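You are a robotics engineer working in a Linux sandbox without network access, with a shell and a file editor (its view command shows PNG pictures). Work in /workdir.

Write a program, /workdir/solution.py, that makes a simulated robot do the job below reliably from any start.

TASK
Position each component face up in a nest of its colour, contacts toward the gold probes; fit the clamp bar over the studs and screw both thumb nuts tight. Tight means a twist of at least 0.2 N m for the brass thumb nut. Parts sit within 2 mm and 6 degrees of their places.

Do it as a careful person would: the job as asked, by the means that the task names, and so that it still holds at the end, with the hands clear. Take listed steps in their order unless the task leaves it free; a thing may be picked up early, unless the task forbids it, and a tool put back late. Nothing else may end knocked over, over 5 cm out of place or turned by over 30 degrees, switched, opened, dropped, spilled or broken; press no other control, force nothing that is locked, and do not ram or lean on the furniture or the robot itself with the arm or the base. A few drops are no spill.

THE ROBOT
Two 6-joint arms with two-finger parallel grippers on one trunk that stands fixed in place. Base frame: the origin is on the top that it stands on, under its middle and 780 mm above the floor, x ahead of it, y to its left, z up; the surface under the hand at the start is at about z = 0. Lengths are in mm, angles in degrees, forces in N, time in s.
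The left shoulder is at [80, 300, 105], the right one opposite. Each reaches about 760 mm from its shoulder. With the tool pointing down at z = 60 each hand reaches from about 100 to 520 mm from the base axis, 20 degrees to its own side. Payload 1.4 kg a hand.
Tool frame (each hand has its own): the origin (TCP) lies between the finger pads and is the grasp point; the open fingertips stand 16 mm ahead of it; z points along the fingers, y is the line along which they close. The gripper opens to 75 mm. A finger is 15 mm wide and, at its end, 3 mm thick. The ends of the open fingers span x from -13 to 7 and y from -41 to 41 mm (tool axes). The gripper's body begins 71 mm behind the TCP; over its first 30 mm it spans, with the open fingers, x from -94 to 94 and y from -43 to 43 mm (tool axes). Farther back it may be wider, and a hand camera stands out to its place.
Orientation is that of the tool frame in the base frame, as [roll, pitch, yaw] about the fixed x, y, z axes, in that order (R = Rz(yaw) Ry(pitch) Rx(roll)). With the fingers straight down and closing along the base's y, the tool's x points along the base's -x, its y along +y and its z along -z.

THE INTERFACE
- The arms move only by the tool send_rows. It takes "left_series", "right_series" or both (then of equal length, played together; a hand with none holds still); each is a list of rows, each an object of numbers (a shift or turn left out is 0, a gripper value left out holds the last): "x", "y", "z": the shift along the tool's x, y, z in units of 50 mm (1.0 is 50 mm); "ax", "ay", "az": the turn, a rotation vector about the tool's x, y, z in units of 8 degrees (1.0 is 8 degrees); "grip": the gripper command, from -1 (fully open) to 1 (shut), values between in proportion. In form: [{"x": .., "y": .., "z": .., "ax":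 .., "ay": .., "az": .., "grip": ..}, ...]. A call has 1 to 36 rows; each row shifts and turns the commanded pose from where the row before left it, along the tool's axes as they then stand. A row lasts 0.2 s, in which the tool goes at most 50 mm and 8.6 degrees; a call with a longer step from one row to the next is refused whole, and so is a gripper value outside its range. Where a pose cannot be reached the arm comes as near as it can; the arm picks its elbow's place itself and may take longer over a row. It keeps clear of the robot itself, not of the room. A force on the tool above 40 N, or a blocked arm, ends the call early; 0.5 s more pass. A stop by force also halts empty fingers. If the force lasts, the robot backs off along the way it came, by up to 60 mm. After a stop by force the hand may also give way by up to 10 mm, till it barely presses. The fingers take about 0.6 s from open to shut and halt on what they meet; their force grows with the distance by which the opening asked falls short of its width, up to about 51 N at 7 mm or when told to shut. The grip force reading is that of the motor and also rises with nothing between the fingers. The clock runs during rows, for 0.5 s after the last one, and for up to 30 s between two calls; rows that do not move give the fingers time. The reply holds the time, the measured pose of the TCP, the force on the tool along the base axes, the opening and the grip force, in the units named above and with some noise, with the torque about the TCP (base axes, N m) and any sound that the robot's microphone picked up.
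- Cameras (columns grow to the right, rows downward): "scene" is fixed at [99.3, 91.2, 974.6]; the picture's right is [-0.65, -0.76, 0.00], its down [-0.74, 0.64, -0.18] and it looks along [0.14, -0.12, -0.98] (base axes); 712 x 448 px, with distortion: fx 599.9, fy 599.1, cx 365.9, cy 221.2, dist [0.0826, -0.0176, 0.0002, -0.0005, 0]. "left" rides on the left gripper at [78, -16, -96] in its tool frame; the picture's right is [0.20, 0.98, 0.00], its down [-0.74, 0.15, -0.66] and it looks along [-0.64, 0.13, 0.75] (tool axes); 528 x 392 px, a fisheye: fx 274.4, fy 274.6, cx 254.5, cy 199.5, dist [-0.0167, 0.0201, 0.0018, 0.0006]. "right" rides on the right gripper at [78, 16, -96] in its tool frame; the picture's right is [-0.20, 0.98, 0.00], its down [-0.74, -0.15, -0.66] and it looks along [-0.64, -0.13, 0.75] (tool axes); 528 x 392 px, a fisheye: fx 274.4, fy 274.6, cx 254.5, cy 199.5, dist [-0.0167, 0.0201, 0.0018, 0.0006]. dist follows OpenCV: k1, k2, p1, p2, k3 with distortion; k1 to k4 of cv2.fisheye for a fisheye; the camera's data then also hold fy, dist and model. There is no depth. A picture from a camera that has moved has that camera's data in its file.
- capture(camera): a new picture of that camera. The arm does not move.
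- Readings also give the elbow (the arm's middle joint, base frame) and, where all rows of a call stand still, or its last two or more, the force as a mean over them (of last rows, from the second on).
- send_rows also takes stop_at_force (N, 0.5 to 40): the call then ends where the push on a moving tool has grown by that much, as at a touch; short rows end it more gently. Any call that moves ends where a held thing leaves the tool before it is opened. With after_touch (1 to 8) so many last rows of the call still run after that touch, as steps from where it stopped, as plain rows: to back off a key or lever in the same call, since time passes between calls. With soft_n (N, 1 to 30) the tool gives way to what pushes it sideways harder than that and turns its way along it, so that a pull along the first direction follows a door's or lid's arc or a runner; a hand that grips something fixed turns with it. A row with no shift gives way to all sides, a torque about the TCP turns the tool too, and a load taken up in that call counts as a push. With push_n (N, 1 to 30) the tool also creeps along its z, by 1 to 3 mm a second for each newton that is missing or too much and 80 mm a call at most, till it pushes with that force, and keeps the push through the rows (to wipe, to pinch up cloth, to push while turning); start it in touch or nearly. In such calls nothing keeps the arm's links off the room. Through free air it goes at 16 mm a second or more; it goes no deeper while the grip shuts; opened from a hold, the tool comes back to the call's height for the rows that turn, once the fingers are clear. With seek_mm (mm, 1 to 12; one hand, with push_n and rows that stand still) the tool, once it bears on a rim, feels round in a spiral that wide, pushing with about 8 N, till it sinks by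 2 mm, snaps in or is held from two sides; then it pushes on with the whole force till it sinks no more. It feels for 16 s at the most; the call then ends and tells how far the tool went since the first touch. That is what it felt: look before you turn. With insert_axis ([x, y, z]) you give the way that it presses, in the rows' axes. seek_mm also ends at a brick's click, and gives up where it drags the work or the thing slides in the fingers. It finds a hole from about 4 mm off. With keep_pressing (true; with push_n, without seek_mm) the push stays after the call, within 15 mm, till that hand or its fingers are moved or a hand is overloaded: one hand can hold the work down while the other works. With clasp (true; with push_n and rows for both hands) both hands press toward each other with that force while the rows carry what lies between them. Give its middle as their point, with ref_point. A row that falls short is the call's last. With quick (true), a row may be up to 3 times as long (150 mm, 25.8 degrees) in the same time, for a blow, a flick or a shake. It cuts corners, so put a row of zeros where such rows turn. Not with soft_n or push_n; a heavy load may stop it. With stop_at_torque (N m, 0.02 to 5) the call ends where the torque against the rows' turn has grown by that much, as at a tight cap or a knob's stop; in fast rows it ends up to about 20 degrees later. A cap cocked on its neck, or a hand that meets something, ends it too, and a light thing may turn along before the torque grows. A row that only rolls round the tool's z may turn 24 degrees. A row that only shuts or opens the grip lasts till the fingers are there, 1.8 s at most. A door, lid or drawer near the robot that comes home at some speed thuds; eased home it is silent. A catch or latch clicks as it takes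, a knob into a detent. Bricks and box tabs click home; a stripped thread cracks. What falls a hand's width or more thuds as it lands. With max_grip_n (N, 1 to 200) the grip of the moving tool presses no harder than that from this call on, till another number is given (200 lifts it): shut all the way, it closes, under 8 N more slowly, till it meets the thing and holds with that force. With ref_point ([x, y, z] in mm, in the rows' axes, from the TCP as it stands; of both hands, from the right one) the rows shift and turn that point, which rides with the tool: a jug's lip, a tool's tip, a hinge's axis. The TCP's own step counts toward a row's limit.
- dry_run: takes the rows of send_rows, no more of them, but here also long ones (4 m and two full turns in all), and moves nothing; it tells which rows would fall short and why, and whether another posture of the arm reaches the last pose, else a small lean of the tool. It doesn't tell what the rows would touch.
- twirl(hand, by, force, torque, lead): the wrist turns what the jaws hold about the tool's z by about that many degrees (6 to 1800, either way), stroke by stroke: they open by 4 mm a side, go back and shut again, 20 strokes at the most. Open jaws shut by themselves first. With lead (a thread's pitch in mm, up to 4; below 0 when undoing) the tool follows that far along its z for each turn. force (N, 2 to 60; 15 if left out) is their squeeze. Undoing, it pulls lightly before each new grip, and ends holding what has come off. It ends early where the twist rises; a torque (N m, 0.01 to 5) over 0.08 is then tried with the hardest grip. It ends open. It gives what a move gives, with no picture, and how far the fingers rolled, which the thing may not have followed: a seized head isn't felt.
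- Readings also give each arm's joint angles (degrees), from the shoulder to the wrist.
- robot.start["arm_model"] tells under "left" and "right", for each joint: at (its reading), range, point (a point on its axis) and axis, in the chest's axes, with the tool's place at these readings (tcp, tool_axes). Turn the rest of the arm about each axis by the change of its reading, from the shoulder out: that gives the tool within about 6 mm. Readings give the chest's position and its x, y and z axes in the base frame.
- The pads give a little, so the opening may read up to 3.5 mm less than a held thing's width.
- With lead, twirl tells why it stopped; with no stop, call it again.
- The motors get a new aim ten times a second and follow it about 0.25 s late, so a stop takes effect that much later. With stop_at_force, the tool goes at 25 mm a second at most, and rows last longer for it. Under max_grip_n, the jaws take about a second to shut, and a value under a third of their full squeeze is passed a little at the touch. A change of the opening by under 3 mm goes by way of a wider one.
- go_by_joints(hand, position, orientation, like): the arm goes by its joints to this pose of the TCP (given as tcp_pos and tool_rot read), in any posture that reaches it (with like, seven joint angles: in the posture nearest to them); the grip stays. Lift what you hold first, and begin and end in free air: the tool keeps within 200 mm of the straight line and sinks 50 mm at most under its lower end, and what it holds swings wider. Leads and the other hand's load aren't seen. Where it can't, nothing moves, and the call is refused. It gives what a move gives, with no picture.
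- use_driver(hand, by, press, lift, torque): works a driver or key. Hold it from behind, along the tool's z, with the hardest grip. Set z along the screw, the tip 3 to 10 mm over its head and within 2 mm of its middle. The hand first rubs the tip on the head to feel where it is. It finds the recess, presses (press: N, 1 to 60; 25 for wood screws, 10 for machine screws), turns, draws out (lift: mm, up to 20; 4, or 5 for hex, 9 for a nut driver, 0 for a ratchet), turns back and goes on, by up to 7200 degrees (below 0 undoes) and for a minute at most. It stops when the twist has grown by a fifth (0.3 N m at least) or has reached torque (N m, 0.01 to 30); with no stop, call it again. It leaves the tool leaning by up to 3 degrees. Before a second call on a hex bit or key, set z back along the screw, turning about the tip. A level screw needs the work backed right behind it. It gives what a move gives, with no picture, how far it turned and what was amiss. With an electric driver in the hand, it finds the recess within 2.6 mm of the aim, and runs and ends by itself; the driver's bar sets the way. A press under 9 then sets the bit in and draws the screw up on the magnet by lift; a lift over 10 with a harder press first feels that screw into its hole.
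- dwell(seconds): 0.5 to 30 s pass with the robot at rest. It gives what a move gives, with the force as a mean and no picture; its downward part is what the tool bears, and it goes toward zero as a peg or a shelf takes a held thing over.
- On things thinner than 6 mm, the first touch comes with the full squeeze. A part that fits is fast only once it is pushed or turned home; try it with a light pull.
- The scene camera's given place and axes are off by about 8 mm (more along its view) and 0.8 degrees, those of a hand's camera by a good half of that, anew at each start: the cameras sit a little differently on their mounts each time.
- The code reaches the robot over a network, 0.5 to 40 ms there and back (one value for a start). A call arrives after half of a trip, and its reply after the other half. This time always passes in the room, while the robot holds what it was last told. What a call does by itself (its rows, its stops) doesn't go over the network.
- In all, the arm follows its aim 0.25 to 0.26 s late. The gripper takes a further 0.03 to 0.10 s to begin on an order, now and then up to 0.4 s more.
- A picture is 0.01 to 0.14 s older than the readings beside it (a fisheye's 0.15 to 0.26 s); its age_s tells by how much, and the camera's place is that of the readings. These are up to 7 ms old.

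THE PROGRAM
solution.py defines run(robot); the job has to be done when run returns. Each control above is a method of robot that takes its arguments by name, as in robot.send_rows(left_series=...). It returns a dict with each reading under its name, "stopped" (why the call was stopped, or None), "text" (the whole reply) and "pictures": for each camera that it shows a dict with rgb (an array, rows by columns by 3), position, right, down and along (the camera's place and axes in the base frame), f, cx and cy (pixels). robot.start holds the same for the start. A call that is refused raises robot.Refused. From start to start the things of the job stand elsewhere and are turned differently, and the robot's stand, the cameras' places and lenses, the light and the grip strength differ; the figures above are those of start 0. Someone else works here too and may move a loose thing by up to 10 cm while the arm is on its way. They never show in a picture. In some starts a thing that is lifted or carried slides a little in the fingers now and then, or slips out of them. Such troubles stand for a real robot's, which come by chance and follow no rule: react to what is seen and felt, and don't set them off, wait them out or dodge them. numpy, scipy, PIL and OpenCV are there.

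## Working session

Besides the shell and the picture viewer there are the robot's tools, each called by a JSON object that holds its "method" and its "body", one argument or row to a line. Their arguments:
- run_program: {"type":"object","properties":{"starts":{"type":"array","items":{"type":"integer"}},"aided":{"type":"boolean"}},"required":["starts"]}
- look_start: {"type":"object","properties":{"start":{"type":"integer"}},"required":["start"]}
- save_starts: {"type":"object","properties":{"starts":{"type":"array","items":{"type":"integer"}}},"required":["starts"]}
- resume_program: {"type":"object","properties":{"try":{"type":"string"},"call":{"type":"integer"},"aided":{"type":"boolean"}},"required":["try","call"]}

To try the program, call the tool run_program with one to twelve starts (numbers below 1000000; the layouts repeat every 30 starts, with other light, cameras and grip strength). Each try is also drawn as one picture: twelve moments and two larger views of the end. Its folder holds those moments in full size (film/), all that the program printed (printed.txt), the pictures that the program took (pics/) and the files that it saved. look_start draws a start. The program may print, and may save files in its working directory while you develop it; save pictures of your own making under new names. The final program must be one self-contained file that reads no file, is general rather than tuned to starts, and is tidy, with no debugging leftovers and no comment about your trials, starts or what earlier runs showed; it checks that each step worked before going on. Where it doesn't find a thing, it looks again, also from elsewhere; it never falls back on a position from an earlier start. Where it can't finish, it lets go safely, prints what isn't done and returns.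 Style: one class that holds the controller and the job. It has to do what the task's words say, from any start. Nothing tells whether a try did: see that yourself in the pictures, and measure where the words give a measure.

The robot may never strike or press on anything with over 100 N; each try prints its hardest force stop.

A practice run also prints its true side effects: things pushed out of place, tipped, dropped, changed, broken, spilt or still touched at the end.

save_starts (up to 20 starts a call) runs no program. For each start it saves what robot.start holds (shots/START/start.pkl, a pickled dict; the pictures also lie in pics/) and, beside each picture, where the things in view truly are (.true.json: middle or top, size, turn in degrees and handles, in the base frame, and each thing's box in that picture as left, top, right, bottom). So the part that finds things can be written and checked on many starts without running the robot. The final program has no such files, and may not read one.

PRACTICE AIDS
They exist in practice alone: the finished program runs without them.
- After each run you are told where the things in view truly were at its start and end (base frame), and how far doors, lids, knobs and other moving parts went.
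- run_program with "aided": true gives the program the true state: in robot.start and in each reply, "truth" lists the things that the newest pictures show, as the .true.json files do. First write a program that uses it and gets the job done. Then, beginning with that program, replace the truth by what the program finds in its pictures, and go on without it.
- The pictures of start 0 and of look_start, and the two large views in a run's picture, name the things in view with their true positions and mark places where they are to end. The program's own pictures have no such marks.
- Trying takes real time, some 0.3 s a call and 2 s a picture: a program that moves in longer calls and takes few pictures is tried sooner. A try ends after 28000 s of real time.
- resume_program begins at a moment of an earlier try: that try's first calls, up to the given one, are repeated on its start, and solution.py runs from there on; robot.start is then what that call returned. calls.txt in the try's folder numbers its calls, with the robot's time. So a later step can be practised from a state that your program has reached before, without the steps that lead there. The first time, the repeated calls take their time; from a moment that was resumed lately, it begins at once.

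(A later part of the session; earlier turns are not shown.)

```bash
cd /workdir && sed -n 420,975p src/d_job.py | cut -c1-200 | head -290
```

```text
        for arm, place, grasp in itertools.product(self.arms, self.free_places(part),
                                                   self.grasps(part.kind, (0, -15, 15))):
            tool = self.fixture @ place @ grasp.tool
            if part.kind == "nut" or grasp.yaw % 180 == 0:
                options.append(Record(arm=arm, place=place, grasp=grasp, tool=tool,
                                      rank=2 * self.missed(tool) + (grasp.lean != 0)))
        for rank in sorted({option.rank for option in options}):
            found = [option for option in options if option.rank == rank]
            for each in found:
                each.margin = min(20, *(reach_margin(each.arm, pose(z=height) @ each.tool)
                                        for height in (0, ENTRY[part.kind] + 10)))
            found = [each for each in found if each.margin > 3 and self.can_go(each.tool, each.arm)]
            if found:
                return found
        raise Trouble("its place is out of reach")

    def risk_from(self, views):
        """A function that tells how cramped the hand would be at a pose; 0 means plenty of room.

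        It counts coming near the bins or the fixture, having the view cut off by a bin, standing low
        in room that no view shows free, leaning the wrist far out toward the back of the bench and,
        weighted by wary, hanging over big things of unknown height.
        """
        fixture = [corners(PLATE), corners((58, 39, COLLAR_TOP))]
        fixture += [corners((5, 5, STUD_TOP)) + [x, 0, 0] for x in (-STUD_X, STUD_X)]
        fixture += [apply(part.place, hull_points(part.kind)) for part in self.fitted]
        fixture, bins = [apply(self.fixture, solid) for solid in fixture], bin_solids(self.scene)
        low = low_mask(self.scene, self.ground, fixture + bins)
        sights = [(view, bare_mask(view, self.ground) | view.free - masked(view, fixture).free) for view in views]

        def in_doubt(points):
            hidden = np.all([sample(bare, pixels(view, points)) == 0 for view, bare in sights], 0)
            return np.mean(hidden & (points[:, 2] < CLEAR - 6))

        def risk(tool, opening, wary=0.15):
            fingers, rest = (apply(tool, points) for points in hand_points(opening + 5))
            blind = clearance(apply(tool, np.linspace(TIP * UP, UNDERSIDES[-1][0], 12)), bins) < 10
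            room = min(clearance(np.r_[fingers, rest], fixture), clearance(np.r_[fingers, rest], bins) - 10)
            overhang = np.mean(sample(low, pixels(self.scene, rest)) == 0)
            jutting = 180 - tilt_of(tool) > MOST_LEAN + 1 and apply(tool, -220 * UP)[0] > 330
            self.dbg = round(room), round(float(overhang), 2); self.low = low  # dev
            return (in_doubt(fingers) + 2 * in_doubt(rest) + max(0, 6 - room) / 25 + blind / 4 + jutting
                    + wary * overhang)

        return risk

    def plan(self, part, view):
        """The best pick: an arm, a grasp, and the finish that suits them if there is one."""
        finishes, risk = self.finishes(part), self.risk_from([view, self.scene])
        limit, picks = lean_limit(tilt_of(part.pose)), []
        leans = [side * lean for lean in (15, 23, 30, 46, 57, 70, 145, 165) for side in (-1, 1)]
        plain = self.grasps(part.kind, [0, *leans, 180])
        awkward = self.grasps(part.kind, (0, -12, 12, -23, 23), (0, -9, 9, -18, 18, -33, 33),
                              ((0, 0), (0, -13), (0, 13), (-7, 0), (7, 0)))
        steep = self.grasps(part.kind, [STEEP_LEAN] if part.kind == "upturned" else [])
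        for grasps, most_lean, least_merit in ((steep, STEEP_LEAN + 2, -10), (plain, limit, -40),
                                               (awkward, limit, -np.inf)):
            for arm, grasp in itertools.product(self.arms, grasps):
                tool = part.pose @ grasp.tool
                if 180 - tilt_of(tool) > most_lean or grasp.opening > FULL_OPENING + 5:
                    continue
                margin = min(reach_margin(arm, tool @ pose(z=-height)) for height in (0, 20))
                if margin < 2.5:
                    continue
                finish = max((each for each in finishes
                              if each.arm is arm and each.grasp.lean == grasp.lean and not grasp.awkward
                              and (part.kind != "component" or each.grasp.yaw == grasp.yaw)),
                             key=lambda each: each.margin, default=None)
                merit = (min(margin, 12) + (20 + finish.margin / 4 if finish else 0) + 8 * (arm is self.arm)
                         - 150 * risk(tool, grasp.opening) - 30 * self.missed(tool)
                         - abs(grasp.lean) / 3 - grasp.awkward - 60 * abs(tool[2, 1]))
                picks.append(Record(arm=arm, grasp=grasp, finish=finish, finishes=finishes, merit=merit))
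                picks[-1].dbg = (arm.hand[0], *grasp.dbg, round(margin), round(float(risk(tool, grasp.opening)), 2), self.dbg, finish and round(finish.margin), round(merit))  # dev
            log("  plan", [p.dbg for p in sorted(picks, key=lambda p: -p.merit)[:4]])  # dev
            for pick in sorted(picks, key=lambda each: -each.merit):
                if pick.merit > least_merit and self.can_go(part.pose @ pick.grasp.tool, pick.arm):
                    log("  chosen", pick.dbg)  # dev
                    return pick
        raise Trouble("it lies where no hand can take it")

    def footprint(self, part, frame, margin=13):
        """Points of the table that a part put down at this pose needs free, with the fingers."""
        return apply(frame, plane_grid(*SIZE[part.kind][:2] + margin, 3))

    def resting_tool(self, part, spot):
        """The tool pose that sets the held part down at a spot, as level as the tool may lean, or on its edge."""
        tool = spot @ inv(part.in_hand)
        lean = np.degrees(np.arctan2(-tool[2, 0], -tool[2, 2]))
        on_edge = part.kind == "upturned" and abs(lean + STEEP_LEAN) < 1
        wanted = EDGE_LEAN if on_edge else np.clip(lean, -lean_limit(lean), lean_limit(lean))
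        tool = turn_about(spot[:3, 3], tool[:3, 1], lean - wanted) @ tool
        return pose(z=-apply(tool @ part.in_hand, hull_points(part.kind))[:, 2].min()) @ tool

    def free_spots(self, part, finishes):
        """Bare places for the held part, well apart, from which it can be taken for one of the finishes."""
        def roomy(tool):
            return risk(tool, 2 * SIZE[part.kind][1] + 13, wary) < 0.12

        def suits(arm, tool):
            return reach_margin(arm, pose(z=20) @ tool) > 12 and roomy(tool) and self.can_go(tool, arm)

        bare, risk = bare_mask(self.scene, self.ground), self.risk_from([self.scene])
        middle = (self.tool()[:2, 3] + self.fixture[:2, 3] + [200, 0]) / 3
        grid = sorted((xy for xy in itertools.product(range(130, 400, 15), range(-240, 560, 15))
                       if min(distance(arm, xy) for arm in self.arms) > NEAREST + 15),
                      key=lambda xy: norm(xy - middle))
        given = []
        for (wary, room), (x, y) in itertools.product(((10, 22), (10, 15), (0.8, 15), (0.2, 15)), grid):
            if any(norm(other[:2, 3] - [x, y]) < 40 for other in given):
                continue
            choices = []
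            for yaw in range(0, 360, 15 if part.kind == "bar" else 30):
                spot = pose(x, y, rz=yaw)
                if not sample(bare, pixels(self.scene, self.footprint(part, spot, room))).all():
                    continue
                tool = self.resting_tool(part, spot)
                margin = reach_margin(self.arm, pose(z=20) @ tool)
                if margin > 6 and roomy(tool):
                    choices.append((margin, spot))
            for _, spot in sorted(choices, key=lambda pair: -pair[0]):
                useful = not finishes or any(suits(each.arm, spot @ each.grasp.tool) for each in finishes)
                if useful and self.can_go(self.resting_tool(part, spot)):
                    given.append(spot)
                    yield spot
                    break

    # ---- handling

    def track(self, part):
        """Update the pose of a loose part from a new view, unless a bin hides it or glare its black back."""
        view, fits = self.without_lookalikes(self.look(), part), []
        for shift in [np.zeros(3), *circle(6) * 6]:
            fits.append(fit_part(view, part.kind, pose(*shift) @ part.pose, [4, 4, 1.5, 1, 1, 3]))
            if fits[-1][1] > SURE[part.kind]:
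                break
        found, quality = best_fit(fits)
        log("  pick", len(fits), unpose(found), round(quality, 2))  # dev
        sight = np.linspace(part.pose[:3, 3], view.pose[:3, 3], 20)
        hidden = quality < SURE[part.kind] and clearance(sight, bin_solids(self.scene)) < 10
        if hidden or (part.kind == "upturned" and quality < 0.85):
            return
        if quality < SURE[part.kind] - 0.1:
            raise Trouble("it is no longer where it was seen")
        part.pose = at_rest(view, part.kind, found)

    def pick(self, part, grasp, opening):
        """Close in on a part under the camera's guidance and grip it."""
        self.misses.append(part.pose @ grasp)
        self.travel(part.pose @ grasp, opening=opening)
        above = SIZE[part.kind][2] - GRIP_HEIGHT[part.kind]
        for height in (above + 16, above + 2, 0.0):
            self.track(part)
            goal = part.pose @ grasp @ pose(z=-height)
            if self.at_fixture(goal) and part.pose[2, 3] > NEST_FLOOR - 3:
                goal[2, 3] = max(goal[2, 3], GUIDE_TOP + TIP + 1)
            if not self.nudge(goal, stride=20.0) or (self.tool() - goal)[2, 3] > (9 if height else 5):
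                raise Trouble("the hand did not get to it")
        self.settle(goal, [0.8, 2.0, 0.9, 2, 2, 2])
        if norm((goal - self.tool())[:3, 3]) > 4.5:
            raise Trouble("something is in the way of the hand")
        part.in_hand = inv(grasp)
        part.in_hand[:3, 3] = (inv(self.tool()) @ part.pose)[:3, 3] * [1, 0, 1]
        self.jaws(0.0, max_grip_n=200 if part.kind in ("bar", "nut") else 25)
        log("  width", self.read("gripper_width"), self.read("finger_force"))  # dev
        self.held = part
        self.scene = masked(self.scene, [apply(part.pose, corners(SIZE[part.kind] + [6, 6, 0]))])
        self.check_hold()
        self.misses.pop()

    def check_hold(self):
        if not -4.0 < self.read("gripper_width") - 2 * SIZE[self.held.kind][1] < 8.0:
            if self.held.kind == "component":
                self.upturned.pose = self.tool() @ self.held.in_hand
            self.release(13.0)
            raise Trouble("it is not in the fingers")

    def along_sight(self, in_hand, deeper):
        """A pose in the hand, moved along the camera's line of sight to lie so much deeper."""
        sight = (in_hand - self.arm.mount)[:3, 3]
        return pose(*sight * deeper / sight[2]) @ in_hand

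    def watch(self):
        """See in one picture how the part sits in the hand and where the fixture is.

        That tells too little of a small part's depth and tilt in the fingers, so these are kept.
        """
        view = self.look()
        self.check_hold()
        part, tool, small = self.held, self.tool(), self.held.kind in FACE
        expected, plain, tilt = tool @ part.in_hand, self.without_lookalikes(view, part), 1 if small else 6
        found, quality = fit_part(plain, part.kind, expected, [3, 0.5, 3, 0.5, tilt, 0.5])
        first = quality  # dev
        if quality < SURE[part.kind]:
            starts = [expected @ pose(x, 0, -2, ry=tilt * turn) for x in range(-8, 9, 4) for turn in (-2, 0, 2)]
            found, quality = best_fit(fit_part(plain, part.kind, start, [3, 1, 3, 2, tilt, 2]) for start in starts)
        log("   in hand", unpose(inv(expected) @ found), round(first, 3), round(quality, 3), self.read("gripper_width"))  # dev
        if quality < SURE[part.kind] - 0.1:
            raise Trouble("it has shifted in the fingers")
        found = inv(tool) @ found
        if small:
            was, face = (frame @ pose(z=FACE[part.kind]) for frame in (part.in_hand, found))
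            face = self.along_sight(face, (was - face)[2, 3])
            found = pose(*(face - was)[:3, 3]) @ part.in_hand
        part.in_hand, self.seen = found, self.seen_fixture(view)

    def release(self, gap):
        part, self.held = self.held, None
        part.pose = self.tool() @ part.in_hand
        self.jaws(max(2 * SIZE[part.kind][1], self.read("gripper_width")) + gap)

    def lower(self, tool):
        """Ease the held part down to the table. Tells whether it got there."""
        self.move(pose(z=10) @ tool, stride=12.0)
        log("  lower", (self.tool() - tool)[:3, 3], self.read("ft_force"))  # dev
        if (self.tool() - tool)[2, 3] < 22:
            self.nudge(pose(z=-1) @ tool, stride=4.0)
            log("  lower", (self.tool() - tool)[:3, 3], self.read("ft_force"))  # dev
        return (self.tool() - tool)[2, 3] < 14

    def tip_over(self, part):
        """Sweep the fingertips up across a part that stands on its edge, so that it falls on what was its top."""
        middle, way = apply(part.pose, SIZE[part.kind][2] / 2 * UP), unit(part.pose[:3, 2] * [1, 1, 0])
        start = self.touching(pointing_down(yaw=self.yaw()), middle - 22 * way - 2 * UP)
        self.travel(start, opening=10.0)
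        self.move(start, stride=15.0)
        self.settle(start, 2.0)
        self.nudge(pose(*32 * way + 16 * UP) @ start, stride=6.0)

    def put_down(self, part, finishes=()):
        """Set the part in the hand down on a bare spot of the table."""
        self.rise()
        for spot in self.free_spots(part, finishes):
            log("  spot", unpose(spot))  # dev
            tool = self.resting_tool(part, spot)
            arrived = self.travel(tool)
            self.check_hold()
            view = masked(self.look(), [apply(self.tool() @ part.in_hand, corners(SIZE[part.kind] + [6, 3, 0]))], 8)
            spots = pixels(view, self.footprint(part, spot))
            shown = sample(cv2.erode(view.free, np.ones((15, 15))), spots)
            blocked = np.mean(shown > sample(bare_mask(view, self.ground), spots))
            log("  blocked", blocked)  # dev
            if arrived and blocked < 0.03 and self.lower(tool):
                self.release(13.0)
                self.move(self.tool() @ pose(z=-15))
                if part.kind == "upturned" and tilt_of(part.pose) > 60:
                    self.tip_over(part)
                return
        raise Trouble("there is no room to put it down")

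    def take(self, part, view):
        """Pick up a part that a view shows. Tells whether the grasp suits its place; else it is put down again."""
        for _ in range(ATTEMPTS):
            pick = self.plan(part, view)
            self.use(pick.arm)
            if self.can_go(part.pose @ pick.grasp.tool):
                break
        else:
            raise Trouble("it lies where no hand can take it")
        symmetric = part.kind != "component"
        spin = pose(rz=pick.grasp.yaw * symmetric)
        part.pose = part.pose @ spin
        self.pick(part, inv(spin) @ pick.grasp.tool, pick.grasp.opening)
        if pick.finish:
            part.place = pick.finish.place @ pose(rz=pick.finish.grasp.yaw * symmetric)
        else:
            self.put_down(part, pick.finishes)
        return pick.finish is not None

    def fetch(self, part):
        """Get a part into a hand in a grasp that suits its place, by way of the table if need be."""
        for _ in range(ATTEMPTS):
            view = self.find(part)
            if view is None and part.kind == "component" and self.upturned.pose is not None:
                self.fetch(self.upturned)
                self.put_down(self.upturned)
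            elif view is None:
                raise Trouble("it was not found")
            elif self.take(part, view):
                return
        raise Trouble("no grasp was found that suits its place")

    # ---- fitting

    def over_place(self, height, x=0.0, y=0.0):
        """The tool pose that has the held part at this offset from its place."""
        return self.seen @ self.held.place @ pose(x, y, height) @ inv(self.held.in_hand)

    def offset(self):
        """How far the held part is from its place, along that place's axes."""
        return (inv(self.seen @ self.held.place) @ self.tool() @ self.held.in_hand)[:3, 3]
```

```bash
cd /workdir && sed -n 710,975p src/d_job.py | cut -c1-200
```

```text
    def feel_depth(self):
        """Rest the held part off centre on its guides or stud, which tells how deep it sits in the fingers."""
        part, entry, aside = self.held, ENTRY[self.held.kind], (3.5, 3.5)
        for _ in range(3):
            self.move(self.over_place(entry + 6, *aside), stride=20.0)
            self.nudge(self.over_place(entry - 7, *aside), stride=4.0)
            self.watch()
            log("    felt", self.offset(), self.read("ft_force"), truth(self))  # dev
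            if norm(self.read("ft_torque")[:2]) > BODY_TOUCH:
                break
            if norm(self.offset()[:2] - aside) < 3:
                part.in_hand = self.along_sight(part.in_hand, np.clip(self.offset()[2] - entry, -5, 7))
                log("    held", part.in_hand[:3, 3] - TIP * UP)  # dev
                return
        raise Trouble("something is in the way of the hand")

    def jiggle(self, way):
        """Twist and tap the held part where it bears on a rim, while urging it along a way."""
        part = self.held
        start, twist = self.arm.command @ part.in_hand, np.degrees(0.8 / SIZE[part.kind][0])
        steps = [pose(*way * (0.5 + count / 6), 4 * (count % 2 == 0), rz=twist * (-1) ** count) for count in range(6)]
        self.play([start @ step @ inv(part.in_hand) for step in np.repeat([*steps, pose(*way / 2)], 2, 0)])

    def fingers_bear(self):
        """Whether a component hangs right over its nest, and only the fingers stand on the guides."""
        aside = apply(inv(self.seen @ self.held.place) @ self.tool(), TIP * UP)[0]
        return self.held.kind == "component" and abs(aside) > 1.8 and np.all(np.abs(self.offset()) < [0.7, 0.7, 4.5])

    def press_below(self, height, aim, watched):
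        """Press the held part toward its place. Tells whether it came below a height over that place."""
        self.nudge(self.over_place(height - 5.5, aim), stride=4.0)
        for count in range(3):
            if count:
                lack = [aim, 0] - self.offset()[:2]
                log("  JIGGLE")  # dev
                self.jiggle(np.clip(lack, -3, 3) + 1.5 * unit(lack))
            if watched:
                self.watch()
            log("    at", self.offset(), self.read("ft_force"), truth(self))  # dev
            if self.offset()[2] < height or (count and self.fingers_bear()):
                return True
        return False

    def insert(self):
        """Lower the held part into its place, trying again while it catches on the rim."""
        kind, self.seen = self.held.kind, self.fixture
        entry, stages = ENTRY[kind], STAGES[kind]
        self.travel(self.over_place(entry + 10))
        self.watch()
        self.misses.append(self.over_place(0))
        for aim in (0, 0, 0.8, -0.8):
            log("  AIM", aim)  # dev
            if 180 - tilt_of(self.over_place(0)) > MOST_LEAN:
                raise Trouble("it sits too far askew in the fingers")
            if kind in FACE:
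                self.feel_depth()
            if not self.move(self.over_place(entry + 9), stride=20.0):
                raise Trouble("the hand did not get to its place")
            for above in (6.0, 3.5, 1.5):
                if above > 3:
                    self.watch()
                self.nudge(self.over_place(entry + above, aim))
            if all(self.press_below(stage, aim, stage == stages[0]) for stage in stages):
                return
        raise Trouble("it does not go into its place")

    def gap_under(self, view, nut, seat):
        """How far above the bar a view shows a nut on its stud; None if it does not show it there."""
        view = self.without_lookalikes(view, nut)
        found, quality = best_fit(fit_part(view, "nut", seat @ pose(z=gap), [0.03, 0.03, 3, 0.02, 0.02, 0.02])
                                  for gap in (2, 9))
        gap = (inv(seat) @ found)[2, 3]
        log("  gap", round(gap, 2), round(quality, 2), unpose(inv(self.tool()) @ found)[:3])  # dev
        return max(gap, 0.0) if quality > SURE["nut"] - 0.3 and -3 < gap < ENTRY["nut"] + 2 else None

    def shows_in_place(self, view, part):
        place = self.seen_fixture(view) @ part.place
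        if part.kind == "nut":
            return self.gap_under(view, part, place) is not None
        found, quality = fit_part(view, part.kind, place, [1, 1, 1, 3, 3, 3])
        miss = unpose(inv(place) @ found)
        log("  check", part.name, miss, round(quality, 2), truth(self, part))  # dev
        return quality > SURE[part.kind] - 0.05 and np.all(np.abs(miss) < [2.2, 2.2, 2.5, 5, 5, 5.5])

    def lies_flat(self, part):
        """Whether the fingertips, pressed on a component, find it down in its nest and not on the guides."""
        if part.kind != "component":
            return True
        tool = self.touching(self.tool(), apply(self.fixture @ part.place, LABEL_TOP * UP))
        self.travel(tool, GUIDE_TOP + 18, 10.0)
        self.nudge(pose(z=-6) @ tool, stride=5.0)
        tips = apply(inv(self.seen_fixture(self.look()) @ part.place) @ self.tool(), FINGER)
        log("  touch", tips[:4].mean(0)[:2], tips[:, 2].min().round(2), round(180 - tilt_of(tool)), self.read("ft_force"), truth(self, part))  # dev
        self.move(pose(z=15) @ tool, stride=10.0)
        self.jaws(45.0)
        return abs(tips[:, 2].min() - LABEL_TOP) < 1.5

    def confirm(self, part, view):
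        """Check a fitted part, from elsewhere too if this view leaves a doubt; else count it as loose."""
        spot = (self.fixture @ part.place)[:3, 3]
        views = itertools.chain([view], (self.look_down_on(spot, turn) for turn in (-40, 40)))
        if not any(self.shows_in_place(each, part) for each in views):
            self.fitted = [other for other in self.fitted if other is not part]
            raise Trouble(f"the {part.name} does not sit in its place")

    def fell_into_place(self, part):
        """Whether a part that left the fingers over the fixture sits in one of its free places."""
        if part.pose is None or not self.at_fixture(part.pose):
            return False
        view = self.look_down_on(self.fixture[:3, 3])
        for place in self.free_places(part):
            part.place = place
            if self.shows_in_place(view, part):
                return True
        return False

    def fit(self, part):
        """Bring a part to its place and let go of it."""
        if any(other is part for other in self.fitted):
            return
        log("FIT", part.name)  # dev
        if not (self.fell_into_place(part) and self.lies_flat(part)):
            self.fetch(part)
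            self.insert()
            self.release(9.0)
            self.move(pose(z=20) @ self.tool(), stride=10.0)
            if not self.lies_flat(part):
                raise Trouble("it does not lie flat")
            self.misses.pop()
        self.fitted.append(part)
        self.confirm(part, self.look())

    def check_all(self, parts):
        """See that these parts are all still in their places, and put back what is not."""
        for part in parts:
            self.fit(part)
        view = self.look_down_on(self.fixture[:3, 3])
        for part in parts:
            self.confirm(part, view)

    # ---- screwing

    def stroke_yaws(self, nut):
        """Put the better arm to work on a nut, and give the tool's yaws along one stroke of it."""
        stud = (self.fixture @ nut.place)[:3, 3]

        def tool(yaw, above=0.0):
            return pointing_down(*stud + (GRIP_HEIGHT["nut"] + TIP + above) * UP, yaw)

        def in_reach(arm):
            return longest_run(bearing(arm, stud) + np.arange(96, -97, -8), lambda yaw: min(
                reach_margin(arm, tool(yaw, above)) for above in (0, 25)) > 2)

        for arm in sorted(self.arms, key=lambda arm: -len(in_reach(arm)) * (2 if arm is self.arm else 1)):
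            self.use(arm)
            self.rise()
            yaws = longest_run(in_reach(arm), lambda yaw: self.can_go(tool(yaw, -3)))
            if len(yaws) > 4:
                log("  yaws", self.arm.hand, np.array(yaws)[[0, -1]] - bearing(self.arm, stud))  # dev
                return yaws
        raise Trouble("no hand has room to turn it")

    def twist(self, last_yaw):
        """Turn the gripped nut on in small steps while it resists. Gives the greatest twist it held."""
        start, twists = self.tool(), [0.0]
        room = (self.yaw() - last_yaw + 20) % 360 - 20
        for angle in np.arange(3, min(room, 75), 3):
            self.move(start @ pose(rz=angle))
            twists.append(self.read("ft_torque")[2])
            if min(twists[-2:]) > FIRM or (len(twists) > 4 and max(twists[-4:]) < SNUG / 2):
                break
        log("  twist", twists)  # dev
        return np.minimum(twists, np.roll(twists, 1)).max()

    def tighten(self, nut):
        """Run a nut down its stud, stroke by stroke, and twist it tight on the bar."""
        self.fit(nut)
        yaws, opening = self.stroke_yaws(nut), 2 * SIZE["nut"][1] + 16
        seat, gap, holds = self.fixture @ nut.place, ENTRY["nut"] / 2, []

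        def tool(yaw, above):
            return pointing_down(*seat[:3, 3] + (gap + GRIP_HEIGHT["nut"] + TIP + above) * UP, yaw)

        def sweep(way, above, **options):
            return self.play([nominal_pose(self.arm, tool(yaw, above)) for yaw in way], **options)

        self.travel(tool(yaws[0], 14), opening=opening)
        self.nudge(tool(yaws[0], 14))
        for _ in range(int(12 * 360 / (yaws[0] - yaws[-1]))):
            self.keep_step()
            view = self.look()
            seat = self.seen_fixture(view) @ nut.place
            gap = self.gap_under(view, nut, seat)
            if gap is None:
                self.confirm(nut, view)
                raise Trouble("it was lost from view")
            if holds and (holds[-1] > FIRM or len(holds) > 1):
                if gap > 2.5:
                    raise Trouble("it is stiff before it meets the bar")
                return
            if not sweep(yaws[np.argmin(np.abs(wrap(yaws - self.yaw())))::-1], 0.5):
                yaws = yaws[2:] if len(yaws) > 5 else yaws
                continue
            self.jaws(0.0, max_grip_n=200)
            if not sweep(yaws, -3.0, stop_at_torque=SNUG) or self.read("ft_torque")[2] > SNUG:
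                held = self.twist(yaws[-1])
                holds += [held] * int(held > TIGHT)
            log("   turned", self.read("ft_force"), self.read("ft_torque"), self.read("gripper_width"))  # dev
            self.play([read_pose(self.reading, self.arm.hand)], opening=opening)
        raise Trouble("it does not come tight")

    # ---- the whole job

    def recover(self):
        """After trouble: empty the hand and see how things stand now."""
        try:
            if self.held:
                self.put_down(self.held)
            elif self.read("gripper_width") < 30:
                self.jaws(36.0)
        finally:
            self.look_at_scene()

    def attempt(self, title, step, *arguments):
        """Do a step, and again after any trouble. Tells whether it worked."""
        for count in range(ATTEMPTS):
            self.slack = SLACKS[count % len(SLACKS)]
            try:
                if count:
                    self.recover()
                step(*arguments)
                mark(self, "s%d" % self.robot.n)  # dev
                return True
            except (Trouble, self.robot.Refused, ValueError, cv2.error) as trouble:
                print(f"{title}: {trouble}")
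                log("TROUBLE", title, trouble)  # dev
        return False

    def steps(self):
        """The steps of the job in their order: a title, a method and its arguments."""
        nests = [pose(x, y, NEST_FLOOR, rz=90 * np.sign(y)) for x, y in NESTS]
        studs = [pose(x, 0, COLLAR_TOP + SIZE["bar"][2]) for x in (-STUD_X, STUD_X)]
        components = [make_part("component", f"{colour} component",
                                [nest for nest, own in zip(nests, self.colours) if own == colour], colour)
                      for colour in self.colours]
        bar = make_part("bar", "clamp bar", [pose(z=COLLAR_TOP)])
        nuts = [make_part("nut", "thumb nut", studs, "brass") for _ in studs]
        return [*((f"seating a {each.name}", self.fit, each) for each in components),
                ("checking the components", self.check_all, components),
                ("fitting the clamp bar", self.fit, bar),
                *(("tightening a thumb nut", self.tighten, nut) for nut in nuts)]

    def run(self):
        if not self.attempt("finding the fixture", self.look_at_scene):
            print("Not done: the whole job.")
            return
        steps = self.steps()
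        while steps and self.attempt(*steps[0]):
            steps.pop(0)
        self.attempt("clearing the hands", self.recover)
        print("Not done: " + ", ".join(step[0] for step in steps) + "." if steps else "Done.")


def run(robot):
    Job(robot).run()
```

```bash
cd /workdir && cat src/b_parts.py
```

```text
# ---------------------------------------------------------------------------------- parts

def hull_points(kind):
    """Points whose convex hull is the part."""
    if kind != "nut":
        return corners(SIZE[kind])
    return np.concatenate([circle(16) * r + z * UP for r, z in HUB + HEAD])


def at_rest(view, kind, frame):
    """A loose part's fitted pose, made level if it nearly is, and drawn nearer if it is in the table.

    So is any component, whose label looks a little smaller than it is.
    """
    frame = pose(*frame[:3, 3], rz=yaw_of(frame)) if tilt_of(frame) < 4 else frame
    sight = view.pose[:3, 3] - frame[:3, 3]
    sunk = max(2.2 * (kind == "component"), -5.0 - apply(frame, hull_points(kind))[:, 2].min())
    return pose(*sight * sunk / sight[2]) @ frame


def pixels_within(view, rim, share):
    """The pixels inside a rim of world points, or None if less than a share of them show the room."""
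    hull = cv2.convexHull(np.round(pixels(view, rim)).astype(np.int32))
    spots = np.argwhere(cv2.fillConvexPoly(np.zeros_like(view.free), hull, 1) & view.free)[:, ::-1]
    return spots if len(spots) > max(80, share * cv2.contourArea(hull)) else None


def component_pattern(points, blur, eye):
    """The shapes that make up a component's top at these points, each with a colour of its own.

    They are the body, the contacts, the label with its shading, and what lies beyond three sides.
    """
    def band(axis, low, high, wall=0.0, depth=0.0):
        slope = eye[axis] / eye[2]
        low, high = low + min(slope, 0) * wall, high + max(slope, 0) * wall
        at = points[:, axis] - slope * depth
        return (erf((at - low) / blur[:, axis]) - erf((at - high) / blur[:, axis])) / 2

    length, width, height = SIZE["component"]
    x, y = points.T / width
    label = band(0, *LABEL[:2]) * band(1, -LABEL[2], LABEL[2])
    contacts = band(0, *CONTACT[:2]) * sum(band(1, at - CONTACT[2], at + CONTACT[2])
                                           for at in (-CONTACT_PITCH, 0, CONTACT_PITCH))
    along = band(0, -length, length, height, LABEL_TOP - height)
    across = band(1, -width, width, height, LABEL_TOP - height)
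    shapes = [np.ones(len(x)), contacts, contacts * y]
    shapes += [label * x ** i * y ** j for i in range(3) for j in range(5 - 2 * i)]
    for beyond, way in ((1 - across) * (y < 0), x), ((1 - across) * (y > 0), x), (across * (1 - along) * (x > 0), y):
        shapes += [beyond, beyond * way, beyond * way ** 2]
    return np.transpose(shapes)


def component_match(view, around, blur):
    """A function that tells how the pixels near a pose differ from a component at some pose.

    Glints and edges in what lies beyond the component count only up to a limit.
    """
    length, width, _ = SIZE["component"] + blur + 0.5
    rim = [[x, y, LABEL_TOP] for x in (CONTACT[0] + 1.8, length) for y in (-width, width)]
    spots = pixels_within(view, apply(around, rim), 0.6)
    if spots is None:
        return None
    columns, rows = spots.T
    light = cv2.GaussianBlur(view.light, (0, 0), np.sqrt(blur ** 2 - LENS_BLUR ** 2) + 0.01)[rows, columns]
    top = pose(z=LABEL_TOP)
    sight, beside, below = (rays(view, spots + step) for step in ((0, 0), (1, 0), (0, 1)))
    here, beside, below = (on_plane(view, lines, around @ top) for lines in (sight, beside, below))
    widths = np.hypot(beside - here, below - here) * blur * np.sqrt(2)
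    eye = apply(inv(around @ top), view.pose[:3, 3])
    limit = np.where(np.abs(here).max(1, keepdims=True) > SIZE["component"][1], blur ** 2 / 2, np.inf)

    def match(frame):
        pattern = component_pattern(on_plane(view, sight, frame @ top), widths, eye)
        colours = np.linalg.solve(pattern.T @ pattern + 1e-3 * np.eye(pattern.shape[1]), pattern.T @ light)
        return np.clip((light - pattern @ colours) / np.sqrt(light.var(0).mean() + 1e-9), -limit, limit).ravel()

    return match


def contact_colours(view, frame, shifts=(0, 0, 0)):
    """The colours of a component's contacts and of the gaps between them, for each shift of its pose."""
    points = apply(frame, [[np.mean(CONTACT[:2]), y * CONTACT_PITCH, LABEL_TOP] for y in (-1, 0, 1, -0.5, 0.5)])
    return np.split(sample(view.rgb, pixels(view, np.expand_dims(shifts, -2) + points)), [3], -2)


def contact_contrast(view, frame, shifts=(0, 0, 0)):
    """How much whiter the dullest of a component's contacts shows than the gaps between them."""
    contacts, gaps = contact_colours(view, frame, shifts)
    return contacts.min((-1, -2)) - gaps.min(-1).mean(-1)


def white_on_black(view, frame):
    """Whether a component's contacts show plainly, unlike the gold probes over an empty nest."""
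    contacts, gaps = contact_colours(view, frame)
    return contacts.min() - gaps.max(-1).mean() > 0.18


def bar_outline():
    """The bar's sides and holes, and a little of its ends, which are easily taken for the plate's."""
    size = SIZE["bar"]
    sides = rectangle(size[2] * UP, size, np.linspace(-0.92, 0.92, 24))[48:]
    ends = rectangle(size[2] * UP, size, np.linspace(-0.8, 0.8, 5))[:10]
    holes = [flat_outline(circle(20) * BAR_HOLE + [x, 0, size[2]], -circle(20), unit(np.ones(3)))
             for x in (-STUD_X, STUD_X)]
    return np.concatenate([sides, ends] + holes)


def colour_share(view, spots, colour):
    """How much of each pixel has this colour, with the blur at its edges unmixed."""
    (left, top), (right, bottom) = spots.min(0), spots.max(0) + 1
    light = view.light[top:bottom, left:right]
    mask = colour_mask(view.rgb, colour)[top:bottom, left:right]
    disc = cv2.getStructuringElement(cv2.MORPH_ELLIPSE, (5, 5))
    inner, outer = cv2.erode(mask, disc), cv2.erode(1 - mask, disc)
    own, other = (cv2.GaussianBlur(light * region[..., None], (0, 0), 2)
                  / (cv2.GaussianBlur(region * 1.0, (0, 0), 2)[..., None] + 1e-9) for region in (inner, outer))
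    share = ((light - other) * (own - other)).sum(-1) / (((own - other) ** 2).sum(-1) + 1e-9)
    return np.clip(share, inner, 1 - outer)[spots[:, 1] - top, spots[:, 0] - left]


def covering(view, spots, blur):
    """A function that tells how much of each of these pixels a convex solid at some pose covers."""
    ways = circle(32)[:, :2].T
    reaches = spots @ ways

    def cover(frame, points):
        outside = (reaches - (pixels(view, apply(frame, points)) @ ways).max(0)).max(1)
        return (1 - erf(outside / blur / np.sqrt(2))) / 2

    return cover


def nut_match(view, around, blur):
    """A function that tells how the pixels near a pose differ from a nut at some pose."""
    radius, _, top = SIZE["nut"]
    drums = [np.concatenate([circle(32) * r + z * UP for r, z in rims]) for rims in (HUB, HEAD)]
    rim = apply(around, top * 0.6 * UP) + circle(16) @ view.pose[:3, :3].T * (radius + 6)
    spots = pixels_within(view, rim, 0.3)
    if spots is None:
        return None
    face = pose(z=top * (apply(inv(around), view.pose[:3, 3])[2] > 0))
    seen, cover = colour_share(view, spots, "brass"), covering(view, spots, blur)
    middle = norm(on_plane(view, rays(view, spots), around @ face), axis=1) < 2 * HOLE_RADIUS
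    if middle.any():
        light = view.light[spots[middle, 1], spots[middle, 0]].mean(-1)
        seen[middle] *= np.clip(1.6 * light / (np.percentile(light, 70) + 1e-6) - 0.4, 0, 1)

    def match(frame):
        body = np.maximum(*(cover(frame, drum) for drum in drums))
        return (seen - body * (1 - cover(frame @ face, circle(16) * HOLE_RADIUS))) * 2

    return match


def upturned_match(view, around, blur):
    """A function that tells how the pixels near a pose differ from an upturned component at some pose."""
    spots = pixels_within(view, apply(around, corners(SIZE["upturned"] + [6, 6, 0])), 0.6)
    if spots is None:
        return None
    seen, cover = colour_share(view, spots, "black"), covering(view, spots, blur)
    return lambda frame: (seen - cover(frame, corners(SIZE["upturned"]))) * 2


def fit_part(view, kind, prior, spread):
    """A part's pose near prior, and how well the picture bears it out, from 0 to 1."""
    if kind == "bar":
        return fit_outline(view, lambda frame: bar_outline(), prior, spread)[:2]
    found = prior
    for blur, worth in ((2.5, 100), (LENS_BLUR, 1000), (LENS_BLUR, 1000)):
        match = {"component": component_match, "upturned": upturned_match, "nut": nut_match}[kind](view, found, blur)
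        if match is None:
            return prior, 0.0
        found = refine(match, found, prior, spread, blur / 8, rounds=5, worth=worth)
    if kind == "component" and view.on_hand and contact_contrast(view, found) < 0.02:
        return found, 0.0
    return found, 1 - np.mean(match(found) ** 2)


def best_fit(fits):
    return max(fits, key=lambda fit: fit[1])


def guess_components(view, colour, height):
    """Poses with the label on a patch of its colour, which on the fixture may merge with a nest."""
    guesses, mask, raised = [], colour_mask(view.rgb, colour), height > PLATE[2]
    for blob in blobs(view, colour, height + LABEL_TOP):
        if blob.short < 13 or blob.long > (90 if raised else 36):
            continue
        play = blob.long // 2 - 8 if raised and blob.long > 29 else 0
        middles = plane_grid(play, play, 1.5).reshape(-1, 3) + [*blob.centre, height]
        if play:
            middles = middles[sample(mask, pixels(view, middles[:, None] + circle(8) * 7 + LABEL_TOP * UP)).all(1)]
        turns = [pose(rz=yaw) @ pose(-np.mean(LABEL[:2])) for yaw in range(0, 360, 5) if len(middles)]
        contrast = np.array([contact_contrast(view, turn, middles) for turn in turns])
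        while np.isfinite(contrast).any():
            turn, middle = np.unravel_index(contrast.argmax(), contrast.shape)
            if not play or contrast.max() > 0.05:
                guesses.append(pose(*middles[middle]) @ turns[turn])
            contrast[:, norm(middles - middles[middle], axis=1) < 15] = -np.inf
    return guesses


def guess_bars(view, height):
    """Poses at which two dark spots on plain grey lie as far apart as the bar's holes."""
    grid = plane_grid(300, 550, 1.0) + [300, 150, height + SIZE["bar"][2]]
    spots = pixels(view, grid)
    flat = sample(view.rgb, spots)
    grey = cv2.GaussianBlur(flat.mean(-1), (0, 0), 1.2)
    ring = cv2.circle(np.zeros((17, 17), np.uint8), (8, 8), 8, 1)
    least, most = cv2.erode(grey, ring), cv2.dilate(grey, ring)
    tint = cv2.filter2D(flat, -1, ring / ring.sum())
    depth = (least - grey) / (most + 1e-3) * (tint.min(-1) > 0.72 * tint.max(-1)) * sample(view.free, spots)
    peaks = (depth > 0.12) & (depth == cv2.dilate(depth, np.ones((9, 9))))
    guesses = []
    for a, b in itertools.combinations(grid[peaks], 2):
        if abs(norm(b - a) - 2 * STUD_X) < 9:
            frame = pose(*(a + b)[:2] / 2, height, rz=np.degrees(np.arctan2(b[1] - a[1], b[0] - a[0])))
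            top = sample(view.rgb, pixels(view, apply(frame, plane_grid(64, 12, 4) + 10 * UP)))
            if np.mean(top.min(-1) > 0.72 * top.max(-1)) > 0.9:
                guesses.append(frame)
    return guesses


def guess_parts(view, kind, colour, height):
    """Rough poses of whatever in the picture could be such a part lying at this height."""
    if kind == "component":
        return guess_components(view, colour, height)
    if kind == "bar":
        return guess_bars(view, height)
    return [pose(*blob.centre, height) for blob in blobs(view, colour, height + 0.75 * SIZE[kind][2])
            if 17 < blob.short and blob.long < 45]


def unevenness(view, frame):
    """How far the picture is from showing a smooth top on a nut at this pose; a usual value if edge on."""
    facing = unit(apply(inv(frame), view.pose[:3, 3]))[2]
    if facing < 0.3:
        return 0.025 * (facing > -0.6)
    spots = pixels(view, apply(frame, [circle(24) * radius + SIZE["nut"][2] * UP for radius in (5.5, 7, 8.5, 10)]))
    red = sample(cv2.GaussianBlur(view.rgb[..., 0], (0, 0), 0.7), spots)
    return np.mean(np.abs(np.diff(np.log(red + 0.03), 2, axis=0)) * sample(view.free, spots).all(0))


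def lying_nut(view, guess):
    """The pose and quality of a nut that may stand, be tipped over, or lie on its side or its head."""
    def fit(start, spread=(5, 5, 2, 0.1, 0.1, 0.1)):
        frame, quality = fit_part(view, "nut", guess @ start, spread)
        return frame, quality - unevenness(view, frame)

    found, quality = fit(pose())
    if 0.4 < quality < 0.925:
        others = [fit(pose(z=9, rz=yaw) @ pose(ry=tilt) @ pose(z=-11), (3, 3, 3, 12, 6, 12))
                  for tilt in (47, 90) for yaw in range(0, 360, 60)]
        other, better = best_fit(others + [fit(pose(z=SIZE["nut"][2], ry=180))])
        if better > quality + 0.02:
            return other @ pose(rz=np.degrees(np.arctan2(other[2, 1], other[2, 0]))), better
    return found, quality


def lying_upturned(view, guess):
    """The pose and quality of a component that lies face down; black parts that show contacts are none."""
    found, quality = best_fit(fit_part(view, "upturned", guess @ pose(rz=yaw), [5, 5, 0.5, 0.3, 0.3, 15])
                              for yaw in (0, 30, 60))
    contrast = [contact_contrast(view, found @ pose(rz=yaw), plane_grid(6, 6, 1)) for yaw in range(0, 360, 5)]
    return found, quality * (np.max(contrast) < 0.15)


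def locate(view, kind, guess):
    """The pose of a loose part from a rough guess, and the quality of that fit."""
    if kind in ("nut", "upturned"):
        return lying_nut(view, guess) if kind == "nut" else lying_upturned(view, guess)
    return fit_part(view, kind, guess, [5, 5, 3, 8, 8, 10])


def bare_mask(view, ground):
    """The pixels that show nothing but table, whose colour is ground, or plain green mat."""
    smooth = cv2.GaussianBlur(view.rgb, (0, 0), 1.2) + 0.02
    like_table = (norm(unit(smooth) - unit(ground), axis=-1) < 0.09) & (norm(smooth, axis=-1) > 0.28 * norm(ground))
    hue, saturation, _ = cv2.split(cv2.cvtColor(smooth, cv2.COLOR_RGB2HSV))
    like_mat = (np.abs(hue - 148) < 22) & (np.abs(saturation - 0.3) < 0.15) & (colour_mask(view.rgb, "green") == 0)
    contrast = cv2.morphologyEx(np.log(smooth), cv2.MORPH_GRADIENT, np.ones((3, 3))).max(-1)
    return ((like_table | like_mat) & (contrast < 0.11)).astype(np.uint8) & view.free


def low_mask(view, ground, known):
    """The pixels that show no big thing other than the known solids."""
    things = masked(view, known).free & (1 - bare_mask(view, ground))
    things = cv2.morphologyEx(things, cv2.MORPH_OPEN, cv2.getStructuringElement(cv2.MORPH_ELLIPSE, (7, 7)))
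    _, labels, stats, _ = cv2.connectedComponentsWithStats(things)
    things &= stats[labels, cv2.CC_STAT_AREA] > 2500
    return view.free & cv2.erode(1 - things, np.ones((7, 7)))


def wall_angle(view, contour):
    """The yaw along and across which a bin's outline runs, where the picture's border does not cut it."""
    shown = sample(cv2.erode(view.free, np.ones((3, 3))), contour) > 0
    rim = on_plane(view, rays(view, contour), pose(z=BIN[2]))[shown] @ [1, 1j]
    steps = np.angle(rim[14:] - rim[:-14], deg=True)
    return min(range(90), key=lambda angle: np.abs(wrap(4 * (steps - angle))).clip(max=40).sum())


def bin_solids(view):
    """The bins as boxes, each on the ground that its silhouette covers at both foot and rim.

    What that lacks to a bin's size is added on the camera's side, where shade hides the foot.
    """
    solids = []
    for blob in (each for colour in BIN_COLOURS for each in blobs(view, colour, BIN[2])):
        if blob.short < 45 or blob.long < 80 or blob.fill < 0.45:
            continue
        foot, rim = (cv2.convexHull(on_plane(view, rays(view, blob.contour), pose(z=z)).astype(np.float32))
                     for z in (BIN[2] / 4, BIN[2]))
        area, ground = cv2.intersectConvexConvex(foot, rim)
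        if area > 0:
            frame = pose(rz=wall_angle(view, blob.contour))
            ground = ground[:, 0] @ frame[:2, :2]
            sides = np.ptp(ground, 0)
            frame = frame @ pose(*ground.min(0) + sides / 2, rz=90 * (sides[0] < sides[1]))
            size = np.array([max(sides) / 2, min(sides) / 2, BIN[2]])
            lack = np.clip(BIN - size, 0, 11)
            toward = np.sign(apply(inv(frame), view.pose[:3, 3]))
            solids.append(apply(frame, corners(size + lack) + lack * toward))
    return solids
```

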